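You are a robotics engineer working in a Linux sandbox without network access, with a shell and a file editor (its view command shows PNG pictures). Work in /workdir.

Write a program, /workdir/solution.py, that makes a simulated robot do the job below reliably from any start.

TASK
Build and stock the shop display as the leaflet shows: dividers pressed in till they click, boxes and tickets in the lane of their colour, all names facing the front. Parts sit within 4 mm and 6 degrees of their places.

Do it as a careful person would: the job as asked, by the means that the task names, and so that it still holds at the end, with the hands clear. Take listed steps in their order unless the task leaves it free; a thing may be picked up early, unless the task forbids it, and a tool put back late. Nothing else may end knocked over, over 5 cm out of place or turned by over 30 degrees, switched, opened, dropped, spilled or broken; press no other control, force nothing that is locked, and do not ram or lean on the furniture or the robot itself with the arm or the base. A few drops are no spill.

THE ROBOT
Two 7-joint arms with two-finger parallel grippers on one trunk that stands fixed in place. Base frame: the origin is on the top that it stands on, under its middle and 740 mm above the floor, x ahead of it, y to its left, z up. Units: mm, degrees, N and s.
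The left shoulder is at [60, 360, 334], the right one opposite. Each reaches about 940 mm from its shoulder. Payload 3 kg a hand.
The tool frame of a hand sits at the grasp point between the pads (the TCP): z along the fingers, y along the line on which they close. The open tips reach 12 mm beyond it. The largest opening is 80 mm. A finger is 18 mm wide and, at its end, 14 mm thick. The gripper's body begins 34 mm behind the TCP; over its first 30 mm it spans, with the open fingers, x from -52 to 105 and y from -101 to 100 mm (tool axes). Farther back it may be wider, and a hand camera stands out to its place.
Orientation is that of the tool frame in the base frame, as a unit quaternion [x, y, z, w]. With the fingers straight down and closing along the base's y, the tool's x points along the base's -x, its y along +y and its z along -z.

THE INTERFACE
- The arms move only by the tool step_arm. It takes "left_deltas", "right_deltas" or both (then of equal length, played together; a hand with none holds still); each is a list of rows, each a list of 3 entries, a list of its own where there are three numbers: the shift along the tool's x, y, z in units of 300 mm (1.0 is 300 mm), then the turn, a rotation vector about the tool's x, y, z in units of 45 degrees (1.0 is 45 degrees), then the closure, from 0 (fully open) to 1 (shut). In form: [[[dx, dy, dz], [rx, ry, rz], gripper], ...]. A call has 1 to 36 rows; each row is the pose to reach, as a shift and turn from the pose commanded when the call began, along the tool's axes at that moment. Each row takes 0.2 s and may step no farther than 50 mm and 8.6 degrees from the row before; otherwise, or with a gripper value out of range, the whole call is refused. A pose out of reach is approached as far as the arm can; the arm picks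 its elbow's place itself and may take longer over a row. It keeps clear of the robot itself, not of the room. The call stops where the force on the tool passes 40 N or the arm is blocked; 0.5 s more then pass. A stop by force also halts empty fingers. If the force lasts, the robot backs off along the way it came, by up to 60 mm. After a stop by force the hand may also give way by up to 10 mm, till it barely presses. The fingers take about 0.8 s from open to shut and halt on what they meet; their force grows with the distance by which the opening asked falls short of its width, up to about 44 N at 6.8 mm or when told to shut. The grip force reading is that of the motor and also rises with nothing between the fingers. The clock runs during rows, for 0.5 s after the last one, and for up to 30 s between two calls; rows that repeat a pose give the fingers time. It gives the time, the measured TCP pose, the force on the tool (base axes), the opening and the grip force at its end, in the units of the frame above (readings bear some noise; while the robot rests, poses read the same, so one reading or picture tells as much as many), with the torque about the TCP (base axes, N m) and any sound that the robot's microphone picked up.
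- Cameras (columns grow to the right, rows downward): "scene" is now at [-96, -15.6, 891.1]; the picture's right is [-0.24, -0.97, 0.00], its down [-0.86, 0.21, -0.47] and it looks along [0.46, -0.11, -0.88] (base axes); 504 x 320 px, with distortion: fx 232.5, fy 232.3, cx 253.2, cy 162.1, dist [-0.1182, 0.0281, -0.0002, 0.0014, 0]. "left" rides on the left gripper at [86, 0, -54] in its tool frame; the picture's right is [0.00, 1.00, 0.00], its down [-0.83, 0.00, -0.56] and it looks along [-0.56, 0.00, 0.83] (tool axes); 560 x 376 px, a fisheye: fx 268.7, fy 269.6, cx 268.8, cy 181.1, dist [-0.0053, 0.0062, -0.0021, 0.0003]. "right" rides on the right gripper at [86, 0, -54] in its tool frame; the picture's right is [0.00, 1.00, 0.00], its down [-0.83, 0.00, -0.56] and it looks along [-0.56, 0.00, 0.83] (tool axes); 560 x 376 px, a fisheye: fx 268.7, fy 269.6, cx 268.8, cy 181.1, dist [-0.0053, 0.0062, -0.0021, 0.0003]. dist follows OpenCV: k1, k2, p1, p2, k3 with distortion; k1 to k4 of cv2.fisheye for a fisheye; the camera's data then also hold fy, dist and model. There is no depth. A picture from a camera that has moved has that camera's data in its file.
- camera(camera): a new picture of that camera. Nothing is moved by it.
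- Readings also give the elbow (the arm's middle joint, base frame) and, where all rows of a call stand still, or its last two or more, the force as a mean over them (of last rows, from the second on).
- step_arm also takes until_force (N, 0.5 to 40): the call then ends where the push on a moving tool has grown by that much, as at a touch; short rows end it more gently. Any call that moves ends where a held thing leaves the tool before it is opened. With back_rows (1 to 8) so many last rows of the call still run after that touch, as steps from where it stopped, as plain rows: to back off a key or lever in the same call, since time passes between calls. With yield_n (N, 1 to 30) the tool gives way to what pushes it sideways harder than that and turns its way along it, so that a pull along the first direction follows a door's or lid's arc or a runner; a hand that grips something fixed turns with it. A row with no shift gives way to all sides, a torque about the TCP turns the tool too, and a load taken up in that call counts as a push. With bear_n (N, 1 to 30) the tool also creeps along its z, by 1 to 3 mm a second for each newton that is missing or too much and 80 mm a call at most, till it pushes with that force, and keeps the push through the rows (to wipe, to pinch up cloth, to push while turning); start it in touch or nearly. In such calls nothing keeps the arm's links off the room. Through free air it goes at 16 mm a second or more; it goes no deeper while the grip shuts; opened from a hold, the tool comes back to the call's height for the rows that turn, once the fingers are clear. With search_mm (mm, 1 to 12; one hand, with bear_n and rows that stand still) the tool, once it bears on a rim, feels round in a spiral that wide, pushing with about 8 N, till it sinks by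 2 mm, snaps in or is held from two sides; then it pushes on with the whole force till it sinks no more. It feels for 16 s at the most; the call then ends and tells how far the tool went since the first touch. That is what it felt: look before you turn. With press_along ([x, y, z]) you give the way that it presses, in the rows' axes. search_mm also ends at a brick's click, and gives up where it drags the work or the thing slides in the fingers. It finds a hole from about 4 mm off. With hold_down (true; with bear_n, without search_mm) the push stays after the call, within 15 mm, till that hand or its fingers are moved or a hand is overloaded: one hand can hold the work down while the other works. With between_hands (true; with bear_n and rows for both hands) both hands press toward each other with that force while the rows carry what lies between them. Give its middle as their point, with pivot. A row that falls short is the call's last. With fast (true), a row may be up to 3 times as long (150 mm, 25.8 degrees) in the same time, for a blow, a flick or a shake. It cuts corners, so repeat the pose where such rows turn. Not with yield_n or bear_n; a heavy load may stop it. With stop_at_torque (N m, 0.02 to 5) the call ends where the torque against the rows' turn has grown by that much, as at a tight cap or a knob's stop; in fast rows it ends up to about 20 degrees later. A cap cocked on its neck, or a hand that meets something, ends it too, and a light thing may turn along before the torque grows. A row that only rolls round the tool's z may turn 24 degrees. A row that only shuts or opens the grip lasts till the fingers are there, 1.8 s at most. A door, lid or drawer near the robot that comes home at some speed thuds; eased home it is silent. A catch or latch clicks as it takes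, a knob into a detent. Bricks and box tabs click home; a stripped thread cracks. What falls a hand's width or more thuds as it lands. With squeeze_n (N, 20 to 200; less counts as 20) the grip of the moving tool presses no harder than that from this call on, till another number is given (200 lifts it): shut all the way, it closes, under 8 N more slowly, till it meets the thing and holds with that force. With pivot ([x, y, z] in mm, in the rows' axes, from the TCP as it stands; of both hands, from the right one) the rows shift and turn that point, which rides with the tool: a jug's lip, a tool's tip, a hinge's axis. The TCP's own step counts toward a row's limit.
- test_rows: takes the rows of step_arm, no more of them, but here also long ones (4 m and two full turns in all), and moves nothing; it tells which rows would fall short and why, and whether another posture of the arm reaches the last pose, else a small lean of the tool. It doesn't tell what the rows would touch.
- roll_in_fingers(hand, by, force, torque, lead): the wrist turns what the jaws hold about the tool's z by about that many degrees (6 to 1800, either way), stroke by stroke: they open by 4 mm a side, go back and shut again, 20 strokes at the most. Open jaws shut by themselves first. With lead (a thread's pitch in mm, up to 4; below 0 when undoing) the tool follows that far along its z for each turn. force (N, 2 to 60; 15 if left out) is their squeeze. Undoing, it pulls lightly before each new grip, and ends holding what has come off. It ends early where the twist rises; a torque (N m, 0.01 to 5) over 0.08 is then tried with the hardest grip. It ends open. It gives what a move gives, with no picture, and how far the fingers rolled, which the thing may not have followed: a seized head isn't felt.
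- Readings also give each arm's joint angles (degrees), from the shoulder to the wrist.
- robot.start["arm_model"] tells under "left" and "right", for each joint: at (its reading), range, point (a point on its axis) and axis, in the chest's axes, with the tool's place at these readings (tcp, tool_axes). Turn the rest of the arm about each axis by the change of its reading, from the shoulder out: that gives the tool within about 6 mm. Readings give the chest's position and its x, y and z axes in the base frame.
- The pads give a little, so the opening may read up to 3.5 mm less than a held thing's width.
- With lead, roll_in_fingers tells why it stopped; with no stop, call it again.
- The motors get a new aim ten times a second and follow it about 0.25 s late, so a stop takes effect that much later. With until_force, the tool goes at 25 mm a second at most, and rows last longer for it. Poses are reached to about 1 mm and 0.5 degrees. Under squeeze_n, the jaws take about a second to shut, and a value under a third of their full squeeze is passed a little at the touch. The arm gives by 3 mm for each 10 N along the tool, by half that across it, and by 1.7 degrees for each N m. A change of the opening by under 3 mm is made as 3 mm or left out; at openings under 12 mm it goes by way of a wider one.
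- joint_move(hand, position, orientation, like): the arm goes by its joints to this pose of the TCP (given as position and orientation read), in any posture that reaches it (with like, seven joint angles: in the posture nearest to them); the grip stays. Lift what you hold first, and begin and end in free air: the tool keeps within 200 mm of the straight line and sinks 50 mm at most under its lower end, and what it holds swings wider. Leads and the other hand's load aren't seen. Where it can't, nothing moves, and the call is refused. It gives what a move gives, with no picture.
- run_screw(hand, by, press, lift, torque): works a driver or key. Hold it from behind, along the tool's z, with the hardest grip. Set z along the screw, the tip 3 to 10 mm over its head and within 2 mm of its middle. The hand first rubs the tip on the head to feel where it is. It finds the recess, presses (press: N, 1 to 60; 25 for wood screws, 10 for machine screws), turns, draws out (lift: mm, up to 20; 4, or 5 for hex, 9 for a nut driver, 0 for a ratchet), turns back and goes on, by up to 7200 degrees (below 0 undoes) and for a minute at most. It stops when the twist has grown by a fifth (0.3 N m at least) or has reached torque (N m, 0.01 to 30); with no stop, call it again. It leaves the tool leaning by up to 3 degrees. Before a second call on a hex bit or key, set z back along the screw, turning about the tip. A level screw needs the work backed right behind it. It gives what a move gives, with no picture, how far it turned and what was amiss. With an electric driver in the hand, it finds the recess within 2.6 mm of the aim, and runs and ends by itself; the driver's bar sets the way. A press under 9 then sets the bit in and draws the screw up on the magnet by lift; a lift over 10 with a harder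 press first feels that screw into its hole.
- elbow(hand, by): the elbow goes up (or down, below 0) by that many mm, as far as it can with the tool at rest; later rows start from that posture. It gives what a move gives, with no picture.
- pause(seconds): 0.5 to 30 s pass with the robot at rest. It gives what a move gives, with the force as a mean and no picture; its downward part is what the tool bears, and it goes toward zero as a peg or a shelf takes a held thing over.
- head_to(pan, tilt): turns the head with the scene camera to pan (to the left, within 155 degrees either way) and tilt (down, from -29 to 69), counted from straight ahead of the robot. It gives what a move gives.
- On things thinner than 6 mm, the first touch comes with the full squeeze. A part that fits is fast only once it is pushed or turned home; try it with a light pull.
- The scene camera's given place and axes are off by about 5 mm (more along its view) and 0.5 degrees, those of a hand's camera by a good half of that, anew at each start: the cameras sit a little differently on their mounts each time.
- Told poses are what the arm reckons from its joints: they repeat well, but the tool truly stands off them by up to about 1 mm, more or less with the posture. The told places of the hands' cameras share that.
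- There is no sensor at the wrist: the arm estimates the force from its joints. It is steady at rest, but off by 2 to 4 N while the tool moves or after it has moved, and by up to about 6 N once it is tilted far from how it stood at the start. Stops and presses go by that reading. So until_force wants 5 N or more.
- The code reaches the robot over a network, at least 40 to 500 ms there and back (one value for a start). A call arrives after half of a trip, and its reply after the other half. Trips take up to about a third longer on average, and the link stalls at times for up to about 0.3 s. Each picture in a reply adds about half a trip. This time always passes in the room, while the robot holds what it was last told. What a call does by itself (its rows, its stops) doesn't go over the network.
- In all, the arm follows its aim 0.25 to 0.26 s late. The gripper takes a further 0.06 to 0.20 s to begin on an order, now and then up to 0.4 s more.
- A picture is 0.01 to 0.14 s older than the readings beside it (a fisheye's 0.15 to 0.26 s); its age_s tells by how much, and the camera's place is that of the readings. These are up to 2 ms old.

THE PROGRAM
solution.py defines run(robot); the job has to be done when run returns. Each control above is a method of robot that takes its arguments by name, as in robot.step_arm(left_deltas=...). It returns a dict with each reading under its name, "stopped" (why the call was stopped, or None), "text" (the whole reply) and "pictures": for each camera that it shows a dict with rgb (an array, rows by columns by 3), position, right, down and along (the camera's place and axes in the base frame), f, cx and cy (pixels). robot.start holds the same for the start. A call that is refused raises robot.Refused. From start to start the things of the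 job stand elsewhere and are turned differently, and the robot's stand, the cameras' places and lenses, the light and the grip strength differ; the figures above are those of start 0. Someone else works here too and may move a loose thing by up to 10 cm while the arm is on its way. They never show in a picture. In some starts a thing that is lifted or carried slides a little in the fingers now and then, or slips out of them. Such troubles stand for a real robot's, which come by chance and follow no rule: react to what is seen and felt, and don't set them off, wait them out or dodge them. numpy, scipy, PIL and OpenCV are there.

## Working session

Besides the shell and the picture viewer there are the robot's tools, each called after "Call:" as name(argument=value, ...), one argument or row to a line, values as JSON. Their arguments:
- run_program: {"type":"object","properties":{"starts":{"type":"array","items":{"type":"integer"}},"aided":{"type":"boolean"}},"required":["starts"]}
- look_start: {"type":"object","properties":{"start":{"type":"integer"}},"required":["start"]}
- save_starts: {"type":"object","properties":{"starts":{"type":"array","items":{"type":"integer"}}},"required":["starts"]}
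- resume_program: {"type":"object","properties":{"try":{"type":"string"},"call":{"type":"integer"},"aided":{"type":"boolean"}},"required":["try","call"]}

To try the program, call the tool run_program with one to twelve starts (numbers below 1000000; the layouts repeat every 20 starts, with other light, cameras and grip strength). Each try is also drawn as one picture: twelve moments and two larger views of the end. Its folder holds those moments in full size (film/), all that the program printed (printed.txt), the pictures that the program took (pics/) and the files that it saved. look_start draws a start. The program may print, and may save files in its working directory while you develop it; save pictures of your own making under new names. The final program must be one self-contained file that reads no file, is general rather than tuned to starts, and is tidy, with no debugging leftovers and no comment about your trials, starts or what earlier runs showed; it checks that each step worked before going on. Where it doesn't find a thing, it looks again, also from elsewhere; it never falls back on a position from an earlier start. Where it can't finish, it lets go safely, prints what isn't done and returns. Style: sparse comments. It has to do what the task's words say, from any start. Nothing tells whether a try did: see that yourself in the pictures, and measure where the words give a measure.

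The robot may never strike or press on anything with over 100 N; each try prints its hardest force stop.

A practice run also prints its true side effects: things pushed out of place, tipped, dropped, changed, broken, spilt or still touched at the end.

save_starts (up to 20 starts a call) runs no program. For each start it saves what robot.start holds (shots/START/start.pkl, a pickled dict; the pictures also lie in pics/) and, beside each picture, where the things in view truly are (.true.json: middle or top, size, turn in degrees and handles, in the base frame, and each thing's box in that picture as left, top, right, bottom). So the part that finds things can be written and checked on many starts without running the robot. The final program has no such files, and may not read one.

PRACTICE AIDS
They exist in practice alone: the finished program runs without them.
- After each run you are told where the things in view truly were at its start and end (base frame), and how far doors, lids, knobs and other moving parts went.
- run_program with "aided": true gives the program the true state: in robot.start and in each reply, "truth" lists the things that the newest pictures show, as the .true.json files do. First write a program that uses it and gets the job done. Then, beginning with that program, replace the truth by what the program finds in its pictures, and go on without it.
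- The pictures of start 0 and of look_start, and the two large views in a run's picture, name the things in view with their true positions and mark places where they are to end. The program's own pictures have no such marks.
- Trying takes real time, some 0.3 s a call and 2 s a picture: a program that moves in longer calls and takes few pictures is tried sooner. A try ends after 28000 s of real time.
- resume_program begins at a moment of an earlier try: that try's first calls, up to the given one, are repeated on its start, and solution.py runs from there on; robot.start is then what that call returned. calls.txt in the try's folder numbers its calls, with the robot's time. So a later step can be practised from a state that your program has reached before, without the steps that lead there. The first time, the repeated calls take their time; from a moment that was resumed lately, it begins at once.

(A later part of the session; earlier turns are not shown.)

View /workdir/pics/all0.png

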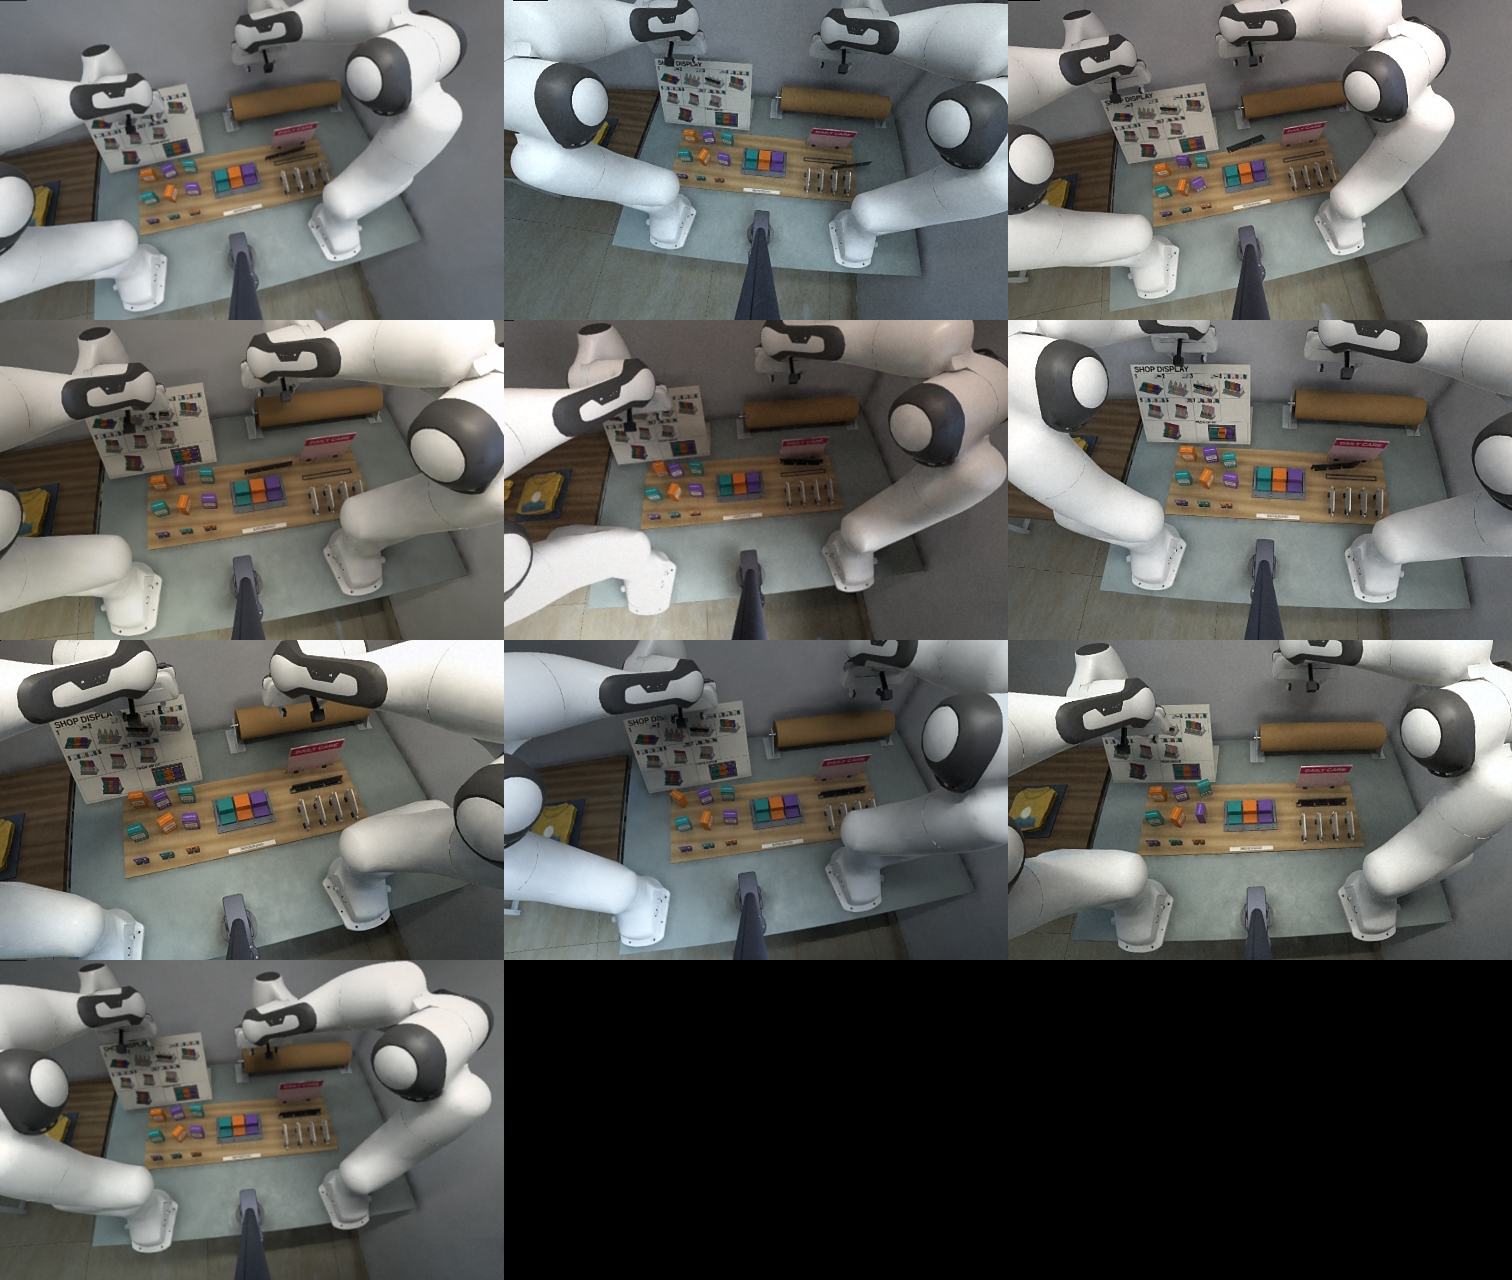

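View /workdir/pics/all1.png

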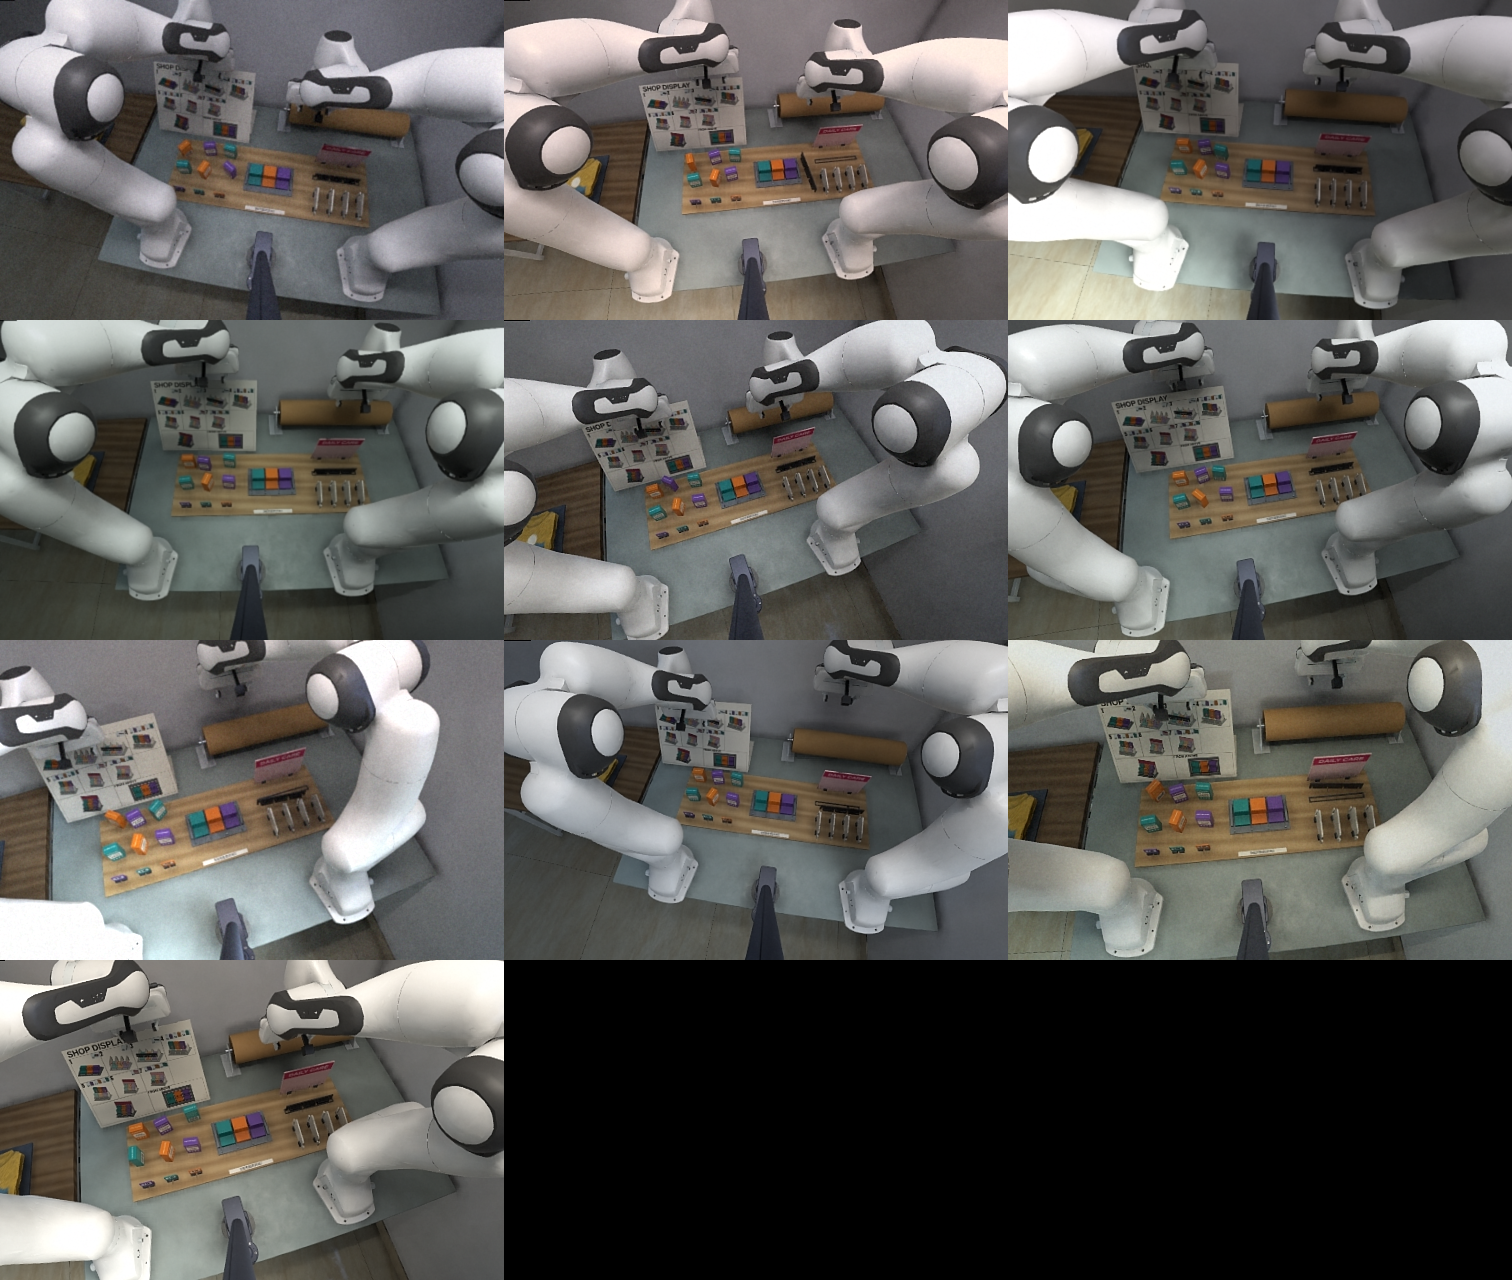

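```bash
cd /workdir; cat > tab.py <<'E'
import json,pickle,numpy as np
nom={('teal',288,300,-84),('teal',388,130,-100),('orange',288,215,-20),('orange',388,300,-90),('purple',288,130,-98),('purple',388,215,-76)}
for s in range(20):
    st=pickle.load(open(f'shots/{s}/start.pkl','rb'))
    T={}
    for c in ['scene','left','right']:
        for t in json.load(open(f'shots/{s}/pics/000_{c}.true.json'))['things']:
            T[(t['name'],tuple(t['centre']))]=t
    T=list(T.values())
    tk=[t for t in T if t['name']=='teal price ticket'][0]
    off=np.array(tk['centre'])-[203,220,28]
    print('---',s,'off',off,len(T),'L',st['left_position'],'R',st['right_position'],st['pictures']['scene']['f'])
    for t in T:
        c=np.array(t['centre'])-off
        n=t['name']
        if 'box' in n and (n.split()[0],c[0],c[1],t['yaw']) in nom: continue
        if 'ticket' in n and c[0]==203 and t['yaw']==-90: continue
        if 'divider' in n and c[0]==233 and t['yaw']==-90 and t['tilt']==0: continue
        if 'panel' in n and abs(c[0]-410)<1.5 and c[1]==-310 and t['yaw']==-90: continue
        print('    ',n,c,t['yaw'],t['tilt'],t['foot_top_z'])
E
python3 tab.py
```

```text
--- 0 off [0. 0. 0.] 16 L [487.0, 247.8, 262.9] R [600.4, -210.4, 303.4] 232.5
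     front rail [ 374. -271.   26.] 94.0 0 [9.0, 43.0]
     display leaflet [564. 281. 133.] -89.0 0 [0.0, 265.0]
--- 1 off [ 0. 50.  0.] 16 L [544.9, 343.2, 337.6] R [568.7, -214.4, 334.1] 220.3
     front rail [ 324. -418.   26.] 103.0 0 [9.0, 43.0]
     display leaflet [570. 253. 133.] -91.0 0 [0.0, 265.0]
--- 2 off [0. 0. 0.] 16 L [563.1, 320.2, 331.8] R [592.7, -122.2, 354.8] 228.8
     front rail [466. -70.  11.] -76.0 98 [0.0, 22.0]
     purple cotton bud box [291. 154.  45.] 110.0 0 [9.0, 81.0]
     purple cotton bud box [407. 209.  45.] 73.0 0 [9.0, 81.0]
     display leaflet [567. 263. 133.] -92.0 0 [0.0, 265.0]
--- 3 off [  0. -50.   0.] 16 L [483.6, 239.3, 283.1] R [492.1, -175.6, 311.3] 269.3
     front rail [399. -96.  26.] 93.0 0 [9.0, 43.0]
     purple cotton bud box [408. 227.  45.] 172.0 0 [9.0, 81.0]
     display leaflet [562. 303. 133.] -89.0 0 [0.0, 265.0]
--- 4 off [50. 50.  0.] 16 L [446.1, 277.6, 354.4] R [570.2, -179.0, 358.6] 243.5
     front rail [ 384. -310.   26.] -96.0 0 [9.0, 43.0]
     orange plaster box [405. 281.  45.] 96.0 0 [9.0, 81.0]
     display leaflet [573. 290. 133.] -90.0 0 [0.0, 265.0]
--- 5 off [0. 0. 0.] 16 L [615.4, 280.5, 289.6] R [521.4, -181.3, 352.5] 263.9
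     front rail [ 376. -248.   26.] -82.0 0 [9.0, 43.0]
     teal floss box [368. 143.  45.] -80.0 0 [9.0, 81.0]
     display leaflet [559. 288. 133.] -89.0 0 [0.0, 265.0]
--- 6 off [ 50. -50.   0.] 16 L [499.7, 124.9, 366.0] R [440.2, -269.5, 341.8] 296.4
     front rail [ 340. -310.   26.] -90.0 0 [9.0, 43.0]
     orange plaster box [298. 204.  45.] -66.0 0 [9.0, 81.0]
     orange plaster box [407. 291.  45.] -95.0 0 [9.0, 81.0]
     display leaflet [558. 283. 133.] -90.0 0 [0.0, 265.0]
--- 7 off [   0. -100.    0.] 16 L [515.5, 116.5, 323.0] R [517.8, -452.0, 348.0] 256.7
     front rail [ 340. -310.   26.] -90.0 0 [9.0, 43.0]
     orange plaster box [394. 316.  45.] -131.0 0 [9.0, 81.0]
     display leaflet [566. 243. 133.] -88.0 0 [0.0, 265.0]
--- 8 off [50. 50.  0.] 16 L [458.1, 322.0, 317.0] R [630.7, -175.1, 352.6] 267.1
     front rail [ 340. -310.   26.] -90.0 0 [9.0, 43.0]
     teal floss box [406. 128.  45.] 110.0 0 [9.0, 81.0]
     purple cotton bud box [301. 132.  45.] 176.0 0 [9.0, 81.0]
     display leaflet [565. 300. 133.] -92.0 0 [0.0, 265.0]
--- 9 off [50. 50.  0.] 16 L [585.6, 358.7, 314.8] R [536.5, -114.9, 265.2] 230.9
     front rail [ 340. -310.   26.] -90.0 0 [9.0, 43.0]
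     orange plaster box [287. 203.  45.] -41.0 0 [9.0, 81.0]
     display leaflet [563. 284. 133.] -89.0 0 [0.0, 265.0]
--- 10 off [ 0. 50.  0.] 16 L [555.7, 278.9, 288.9] R [472.6, -110.0, 260.2] 240.4
     front rail [ 340. -310.   26.] -90.0 0 [9.0, 43.0]
     orange plaster box [370. 318.  45.] 145.0 0 [9.0, 81.0]
     purple cotton bud box [304. 116.  45.] 57.0 0 [9.0, 81.0]
     display leaflet [568. 275. 133.] -92.0 0 [0.0, 265.0]
--- 11 off [  50. -100.    0.] 16 L [553.9, 83.3, 354.2] R [472.6, -302.0, 296.4] 232.1
     front rail [ 287. -167.   26.] -173.0 0 [9.0, 43.0]
     orange plaster box [375. 317.  45.] -169.0 0 [9.0, 81.0]
     purple cotton bud box [301. 151.  45.] -80.0 0 [9.0, 81.0]
     display leaflet [567. 283. 133.] -91.0 0 [0.0, 265.0]
--- 12 off [50. 50.  0.] 16 L [505.9, 279.7, 354.9] R [528.7, -176.0, 334.5] 257.8
     front rail [ 340. -310.   26.] -90.0 0 [9.0, 43.0]
     teal floss box [369. 148.  45.] 77.0 0 [9.0, 81.0]
     display leaflet [572. 307. 133.] -90.0 0 [0.0, 265.0]
--- 13 off [ 50. -50.   0.] 16 L [569.0, 127.1, 348.3] R [532.4, -373.9, 273.8] 238.5
     front rail [ 340. -310.   26.] -90.0 0 [9.0, 43.0]
     purple cotton bud box [376. 234.  45.] -100.0 0 [9.0, 81.0]
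     display leaflet [567. 226. 133.] -92.0 0 [0.0, 265.0]
--- 14 off [ 50. -50.   0.] 16 L [553.8, 173.3, 281.7] R [486.8, -276.4, 270.1] 232.8
     front rail [ 340. -310.   26.] -90.0 0 [9.0, 43.0]
     purple cotton bud box [405. 234.  45.] 48.0 0 [9.0, 81.0]
     display leaflet [565. 280. 133.] -91.0 0 [0.0, 265.0]
--- 15 off [  50. -100.    0.] 16 L [628.7, 101.0, 332.5] R [520.3, -383.5, 297.5] 251.6
     front rail [ 340. -310.   26.] -90.0 0 [9.0, 43.0]
     teal floss box [385. 147.  45.] 74.0 0 [9.0, 81.0]
     orange plaster box [288. 229.  45.] -139.0 0 [9.0, 81.0]
     display leaflet [573. 290. 133.] -90.0 0 [0.0, 265.0]
--- 16 off [50.  0.  0.] 16 L [565.0, 299.1, 274.5] R [662.6, -209.1, 289.6] 282.9
     front rail [ 317. -290.   26.] -95.0 0 [9.0, 43.0]
     teal floss box [397. 138.  45.] -51.0 0 [9.0, 81.0]
     orange plaster box [407. 284.  45.] -128.0 0 [9.0, 81.0]
     display leaflet [571. 268. 133.] -91.0 0 [0.0, 265.0]
--- 17 off [50. 50.  0.] 16 L [537.8, 357.0, 260.2] R [634.2, -173.0, 351.4] 232.6
     front rail [ 314. -324.   26.] -89.0 0 [9.0, 43.0]
     display leaflet [556. 308. 133.] -90.0 0 [0.0, 265.0]
--- 18 off [0. 0. 0.] 16 L [490.4, 169.5, 326.7] R [629.7, -283.4, 258.4] 291.6
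     front rail [ 379. -312.   26.] 84.0 0 [9.0, 43.0]
     orange plaster box [406. 292.  45.] 141.0 0 [9.0, 81.0]
     display leaflet [564. 228. 133.] -92.0 0 [0.0, 265.0]
--- 19 off [  0. -50.   0.] 16 L [513.3, 128.6, 361.7] R [423.9, -289.7, 276.6] 273.9
     front rail [ 340. -310.   26.] -90.0 0 [9.0, 43.0]
     teal floss box [300. 319.  45.] 174.0 0 [9.0, 81.0]
     teal floss box [408. 110.  45.] 95.0 0 [9.0, 81.0]
     display leaflet [565. 246. 133.] -89.0 0 [0.0, 265.0]
```

```bash
mkdir -p /workdir/dev; cd /workdir; cat > dev/base.py <<'E'
import numpy as np, pickle, time
from scipy.spatial.transform import Rotation as Rot

DOWN = np.diag([-1.0, 1.0, -1.0])

def Rz(a): return Rot.from_euler('z', a, degrees=True).as_matrix()
def Ry(a): return Rot.from_euler('y', a, degrees=True).as_matrix()
def Rx(a): return Rot.from_euler('x', a, degrees=True).as_matrix()

class Rig:
    def __init__(s, robot):
        s.r = robot; s.last = robot.start; s.n = 0
        s.grip = {h: 1 - s.last[h + '_grip_width'] / 80 for h in ('left', 'right')}
        s.grip = {h: float(np.clip(g,0,1)) for h, g in s.grip.items()}
    def pose(s, h):
        return np.array(s.last[h + '_position'], float), Rot.from_quat(s.last[h + '_orientation']).as_matrix()
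    def go(s, h, p=None, R=None, g=None, step=40, turn=8, hold=0, **kw):
        while True:
            p0, R0 = s.pose(h)
            p1 = p0 if p is None else np.array(p, float); R1 = R0 if R is None else R
            if g is not None: s.grip[h] = g
            d = R0.T @ (p1 - p0); w = Rot.from_matrix(R0.T @ R1).as_rotvec(degrees=True)
            n = max(1, int(np.ceil(max(np.linalg.norm(d) / step, np.linalg.norm(w) / turn))))
            m = min(n, 36 - hold)
            rows = [[list(d * k / n / 300), list(w * k / n / 45), s.grip[h]] for k in range(1, m + 1)]
            rows += [rows[-1]] * hold
            s.last = s.r.step_arm(**{h + '_deltas': rows}, **kw)
            if s.last['stopped']: print('STOP', s.last['stopped'])
            if m == n or s.last['stopped']: return s.last
    def snap(s, h, name):
        r = s.r.camera(camera=h)
        pic = dict(r['pictures'][h]); pic['truth'] = r.get('truth')
        if h != 'scene': pic['tcp'] = s.pose(h)
        pickle.dump(pic, open(name + '.pkl', 'wb'))
        return pic
    def camat(s, h, c, R, name):
        s.go(h, np.array(c) - R @ [86, 0, -54], R)
        print(name, s.pose(h)[0], s.last[h + '_joint angles'])
        return s.snap(h, name)
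E
cat dev/base.py > solution.py; cat >> solution.py <<'E'

def run(robot):
    g = Rig(robot)
    t=time.time()
    r = g.go('left', [400, 280, 330], DOWN)
    print(time.time()-t, r['text'], list(r.keys()), list(r['pictures'].keys()))
    R = Ry(-20) @ DOWN
    g.camat('left', [370, 281, 300], R, 'leaf0')
    k = 0
    for (x, z) in [(495, 300), (440, 220)]:
        for y in (390, 281, 170):
            k += 1
            g.camat('left', [x - 30, y, z+20], R, f'leaf{k}')
    g.go('left', [350, 215, 280], DOWN)
    g.camat('left', [170, 215, 230], DOWN, 'box0')
    g.camat('left', [120, 215, 150], DOWN, 'tick0')
    g.go('left', [300, 300, 300], DOWN)
    g.go('right', [400, -250, 300], DOWN)
    g.camat('right', [200, -310, 250], DOWN, 'parts0')
    g.camat('right', [150, -40, 200], DOWN, 'base0')
    g.camat('right', [200, -40, 140], DOWN, 'base1')
    g.camat('right', [300, -40, 200], Ry(30) @ DOWN, 'base2')
    g.camat('right', [300, -160, 170], Rz(90) @ DOWN, 'base3')
    g.camat('right', [233, -330, 190], Rz(90) @ DOWN, 'div0')
    g.camat('right', [233, -100, 190], Rz(-90) @ DOWN, 'div1')
E
```

```text
(no output)
```

Call:
run_program(
  starts=[0],
  aided=true,
)

```text
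start 0: the program ran to its end; ended at 39 s after 36 calls; force stops 0; side effects: none; picture: runs/003_start0/film.png
truly, at the start (base frame, mm): front rail middle [374.0, -271.0, 26.0], turned 94.0 degrees; back panel middle [410.0, -310.0, 85.0], turned -90.0 degrees; teal floss box middle [288.0, 300.0, 45.0], turned -84.0 degrees; teal floss box middle [388.0, 130.0, 45.0], turned -100.0 degrees; teal price ticket middle [203.0, 220.0, 28.0], turned -90.0 degrees; orange plaster box middle [288.0, 215.0, 45.0], turned -20.0 degrees; orange plaster box middle [388.0, 300.0, 45.0], turned -90.0 degrees; orange price ticket middle [203.0, 140.0, 28.0], turned -90.0 degrees; purple cotton bud box middle [288.0, 130.0, 45.0], turned -98.0 degrees; purple cotton bud box middle [388.0, 215.0, 45.0], turned -76.0 degrees; purple price ticket middle [203.0, 300.0, 28.0], turned -90.0 degrees; lane divider middle [233.0, -225.0, 42.0], turned -90.0 degrees; lane divider middle [233.0, -281.0, 42.0], turned -90.0 degrees; lane divider middle [233.0, -337.0, 42.0], turned -90.0 degrees; lane divider middle [233.0, -393.0, 42.0], turned -90.0 degrees; display leaflet middle [564.0, 281.0, 133.0], turned -89.0 degrees
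truly, at the end (base frame, mm): front rail middle [374.0, -271.0, 26.0], turned 94.0 degrees; back panel middle [410.0, -310.0, 85.0], turned -90.0 degrees; teal floss box middle [288.0, 300.0, 45.0], turned -84.0 degrees; teal floss box middle [388.0, 130.0, 45.0], turned -100.0 degrees; teal price ticket middle [203.0, 220.0, 28.0], turned -90.0 degrees; orange plaster box middle [288.0, 215.0, 45.0], turned -20.0 degrees; orange plaster box middle [388.0, 300.0, 45.0], turned -90.0 degrees; orange price ticket middle [203.0, 140.0, 28.0], turned -90.0 degrees; purple cotton bud box middle [288.0, 130.0, 45.0], turned -98.0 degrees; purple cotton bud box middle [388.0, 215.0, 45.0], turned -76.0 degrees; purple price ticket middle [203.0, 300.0, 28.0], turned -90.0 degrees; lane divider middle [233.0, -225.0, 42.0], turned -90.0 degrees; lane divider middle [233.0, -281.0, 42.0], turned -90.0 degrees; lane divider middle [233.0, -337.0, 42.0], turned -90.0 degrees; lane divider middle [233.0, -393.0, 42.0], turned -90.0 degrees; display base middle [303.0, -40.0, 34.0], turned -90.0 degrees
0.7568633556365967 time: 1.2
left_position: [399.5, 280.3, 329.9]
left_orientation: [0.0, 1.0, -0.001, 0.003]
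left_contact_force: [-1.3, -0.3, 0.9]
left_moment: [0.11, -0.29, 0.02]
left_grip_width: 79.9
left_grasp_force: 0.0
left_joint angles: [-1.3, -37.1, 13.4, 153.1, 9.1, 63.3, 5.4]
left_elbow: [-66.1, 338.0, 634.1]
right_position: [600.3, -210.2, 303.3]
right_orientation: [0.0, 1.0, 0.0, -0.001]
right_contact_force: [0.3, 0.2, 0.8]
right_moment: [-0.07, 0.07, -0.06]
right_grip_width: 79.9
right_grasp_force: 0.1
right_joint angles: [10.5, 3.9, 5.1, 118.1, -0.4, 58.1, 15.8]
right_elbow: [160.0, -333.9, 644.2]
left joints allow a turn about the tool's z of: [280.0, -140.0]
chest position: [0.1, 0.0, 334.0]
chest axes: [[1.0, 0.0001, 0.0], [-0.0001, 1.0, 0.0], [0.0, 0.0, 1.0]]
head pan, tilt: [-13.7, 62.1] ['stopped', 'text', 'time', 'left_position', 'left_orientation', 'left_contact_force', 'left_moment', 'left_grip_width', 'left_grasp_force', 'left_joint angles', 'left_elbow', 'right_position', 'right_orientation', 'right_contact_force', 'right_moment', 'right_grip_width', 'right_grasp_force', 'right_joint angles', 'right_elbow', "left joints allow a turn about the tool's z of", 'chest position', 'chest axes', 'head pan, tilt', 'truth', 'pictures'] []
leaf0 [469.5 280.9 278.7] [-3.6, -27.4, 17.1, 160.3, 7.7, 27.3, 6.8]
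leaf1 [564.9 390.4 299.2] [-9.6, -12.6, 6.2, 144.7, 5.1, 27.7, -7.5]
leaf2 [563.3 279.3 298.6] [-6.9, -12.2, 16.6, 143.9, -0.4, 27.9, 10.4]
leaf3 [564.3 170.2 299.4] [-4.5, -7.3, 25.9, 137.7, -7.5, 30.4, 27.6]
leaf4 [509.4 391.1 218.6] [-5.2, -11.4, 2.1, 158.4, 7.9, 12.9, -10.4]
leaf5 [509.6 280.1 218.2] [-8.1, -10.8, 19.1, 156.9, -3.8, 14.0, 15.1]
leaf6 [508.3 170.  219.1] [-8.9, -6.4, 32.2, 150.4, -14.8, 17.1, 36.9]
box0 [260.6 215.2 181.8] [-20.7, -98.9, 76.7, 174.0, 77.3, 100.4, -14.9]
tick0 [260.2 214.1 180.1] [-21.1, -98.2, 77.0, 173.7, 77.3, 100.4, -15.1]
parts0 [ 299.4 -303.3  207.9] [-40.0, -88.6, 66.4, 173.9, 66.5, 91.0, -34.5]
base0 [ 299.1 -300.9  208.3] [-39.5, -88.7, 66.4, 173.9, 66.6, 91.1, -33.9]
base1 [ 288.7 -103.6  115.1] [-26.4, -79.4, 91.9, 158.6, 87.7, 79.5, -4.5]
base2 [347.2 -39.3 110. ] [-67.4, -49.9, 105.6, 129.3, 61.7, 85.5, -2.3]
base3 [300.4 -74.7 116.1] [-31.3, -38.7, 93.3, 155.7, 65.3, 43.2, -84.6]
div0 [ 255.  -188.8  129.5] [-15.3, -92.0, 89.7, 173.7, 90.0, 92.3, -98.7]
div1 [ 252.7 -188.1  131.3] [-14.6, -88.2, 88.2, 173.7, 87.8, 88.8, -63.2]
```

```bash
cd /workdir; ls runs/003_start0 runs/003_start0/*/ | head -80; cat runs/003_start0/calls.txt | cut -c1-200 | head -50
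cat > dev/mont.py <<'E'
import sys,pickle,numpy as np
from PIL import Image
# mont.py out scale cols files...
out,sc,cols=sys.argv[1],float(sys.argv[2]),int(sys.argv[3])
ims=[]
for f in sys.argv[4:]:
    if f.endswith('.pkl'):
        p=pickle.load(open(f,'rb')); im=Image.fromarray(p['rgb'])
        if p['model']=='fisheye': im=im.rotate(180)
    else:
        im=Image.open(f).convert('RGB')
        if im.size==(560,376): im=im.rotate(180)
    ims.append(im.resize((int(im.width*sc),int(im.height*sc)),Image.LANCZOS))
w=max(i.width for i in ims);h=max(i.height for i in ims)
W=Image.new('RGB',(w*cols,h*((len(ims)+cols-1)//cols)))
for i,im in enumerate(ims): W.paste(im,(w*(i%cols),h*(i//cols)))
W.save(out)
E
R=runs/003_start0; python3 dev/mont.py pics/a.png 2.5 1 $R/leaf0.pkl;  python3 dev/mont.py pics/b.png 1.6 2 $R/leaf1.pkl $R/leaf3.pkl $R/leaf4.pkl $R/leaf6.pkl
```

```text
runs/003_start0:
base0.pkl
base1.pkl
base2.pkl
base3.pkl
box0.pkl
calls.txt
div0.pkl
div1.pkl
film
film.png
leaf0.pkl
leaf1.pkl
leaf2.pkl
leaf3.pkl
leaf4.pkl
leaf5.pkl
leaf6.pkl
parts0.pkl
pics
printed.txt
solution.py
tick0.pkl

runs/003_start0/film/:
00_0s.png
01_6s.png
02_6s.png
03_11s.png
04_17s.png
05_17s.png
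06_22s.png
07_22s.png
08_28s.png
09_34s.png
10_34s.png
11_39s.png

runs/003_start0/pics/:
000_left.json
000_left.png
000_right.json
000_right.png
000_scene.json
000_scene.png
003_left.json
003_left.png
005_left.json
005_left.png
008_left.json
008_left.png
010_left.json
010_left.png
012_left.json
012_left.png
015_left.json
015_left.png
017_left.json
017_left.png
021_left.json
021_left.png
023_left.json
023_left.png
028_right.json
028_right.png
030_right.json
030_right.png
033_right.json
033_right.png
035_right.json
035_right.png
038_right.json
038_right.png
040_right.json
040_right.png
042_right.json
042_right.png
1 1.2 s step_arm
2 2.5 s step_arm
3 2.7 s camera
4 4.4 s step_arm
5 4.5 s camera
6 5.9 s step_arm
7 6.0 s camera
8 7.4 s step_arm
9 7.6 s camera
10 9.7 s step_arm
11 9.9 s camera
12 11.2 s step_arm
13 11.4 s camera
14 12.8 s step_arm
15 12.9 s camera
16 14.7 s step_arm
17 16.9 s step_arm
18 17.1 s camera
19 18.3 s step_arm
20 18.4 s camera
21 20.0 s step_arm
22 22.0 s step_arm
23 24.7 s step_arm
24 24.9 s camera
25 25.8 s step_arm
26 26.0 s camera
27 28.2 s step_arm
28 28.3 s camera
29 30.5 s step_arm
30 30.7 s camera
31 33.8 s step_arm
32 34.0 s camera
33 36.3 s step_arm
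34 36.5 s camera
35 38.2 s step_arm
36 38.4 s camera
```

View /workdir/pics/a.png

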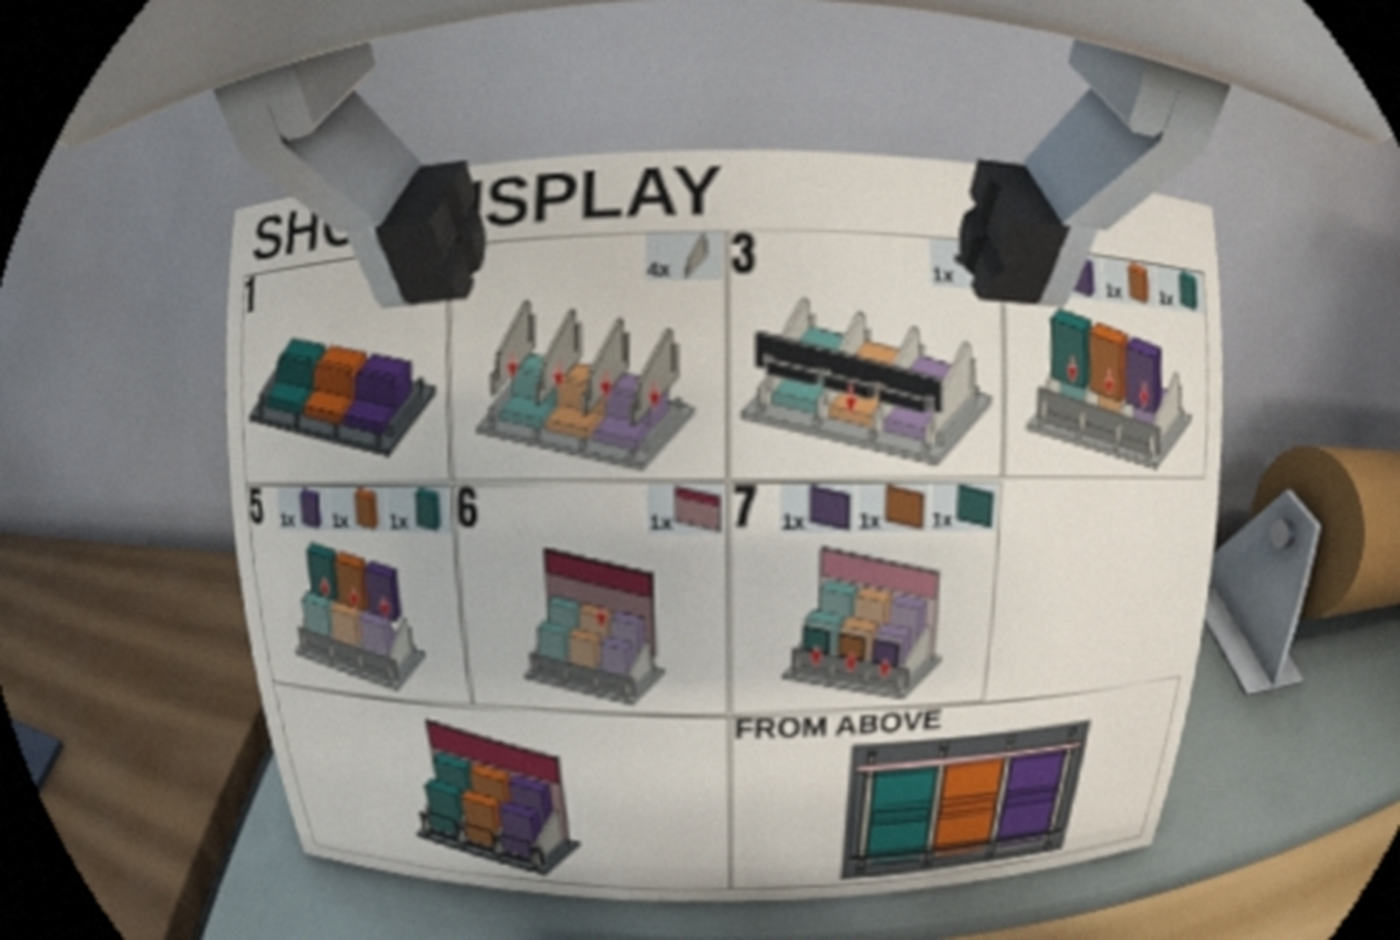

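View /workdir/pics/b.png

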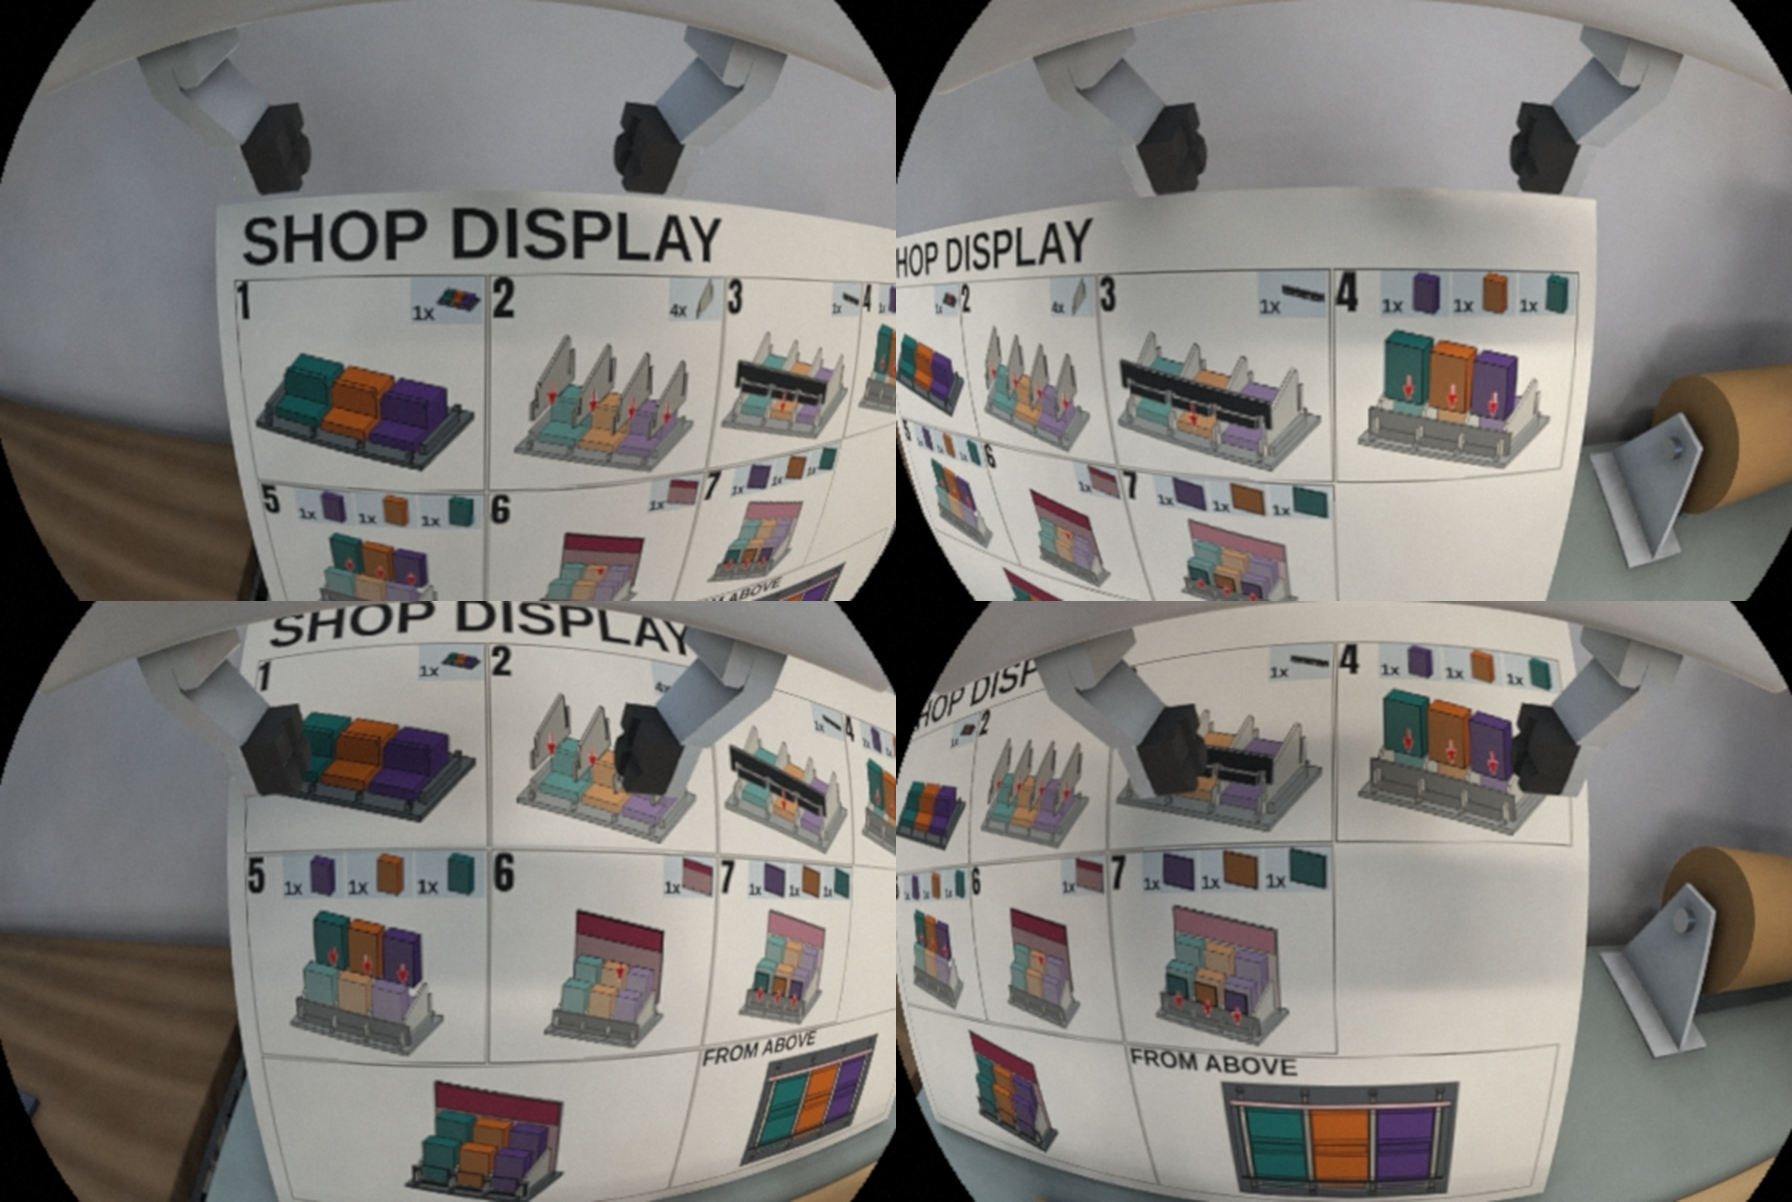

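```bash
cd /workdir; R=runs/003_start0; python3 dev/mont.py pics/a.png 1.7 2 $R/base1.pkl $R/base2.pkl $R/base3.pkl $R/parts0.pkl;  python3 dev/mont.py pics/b.png 1.7 2 $R/box0.pkl $R/div0.pkl $R/div1.pkl
```

```text
(no output)
```

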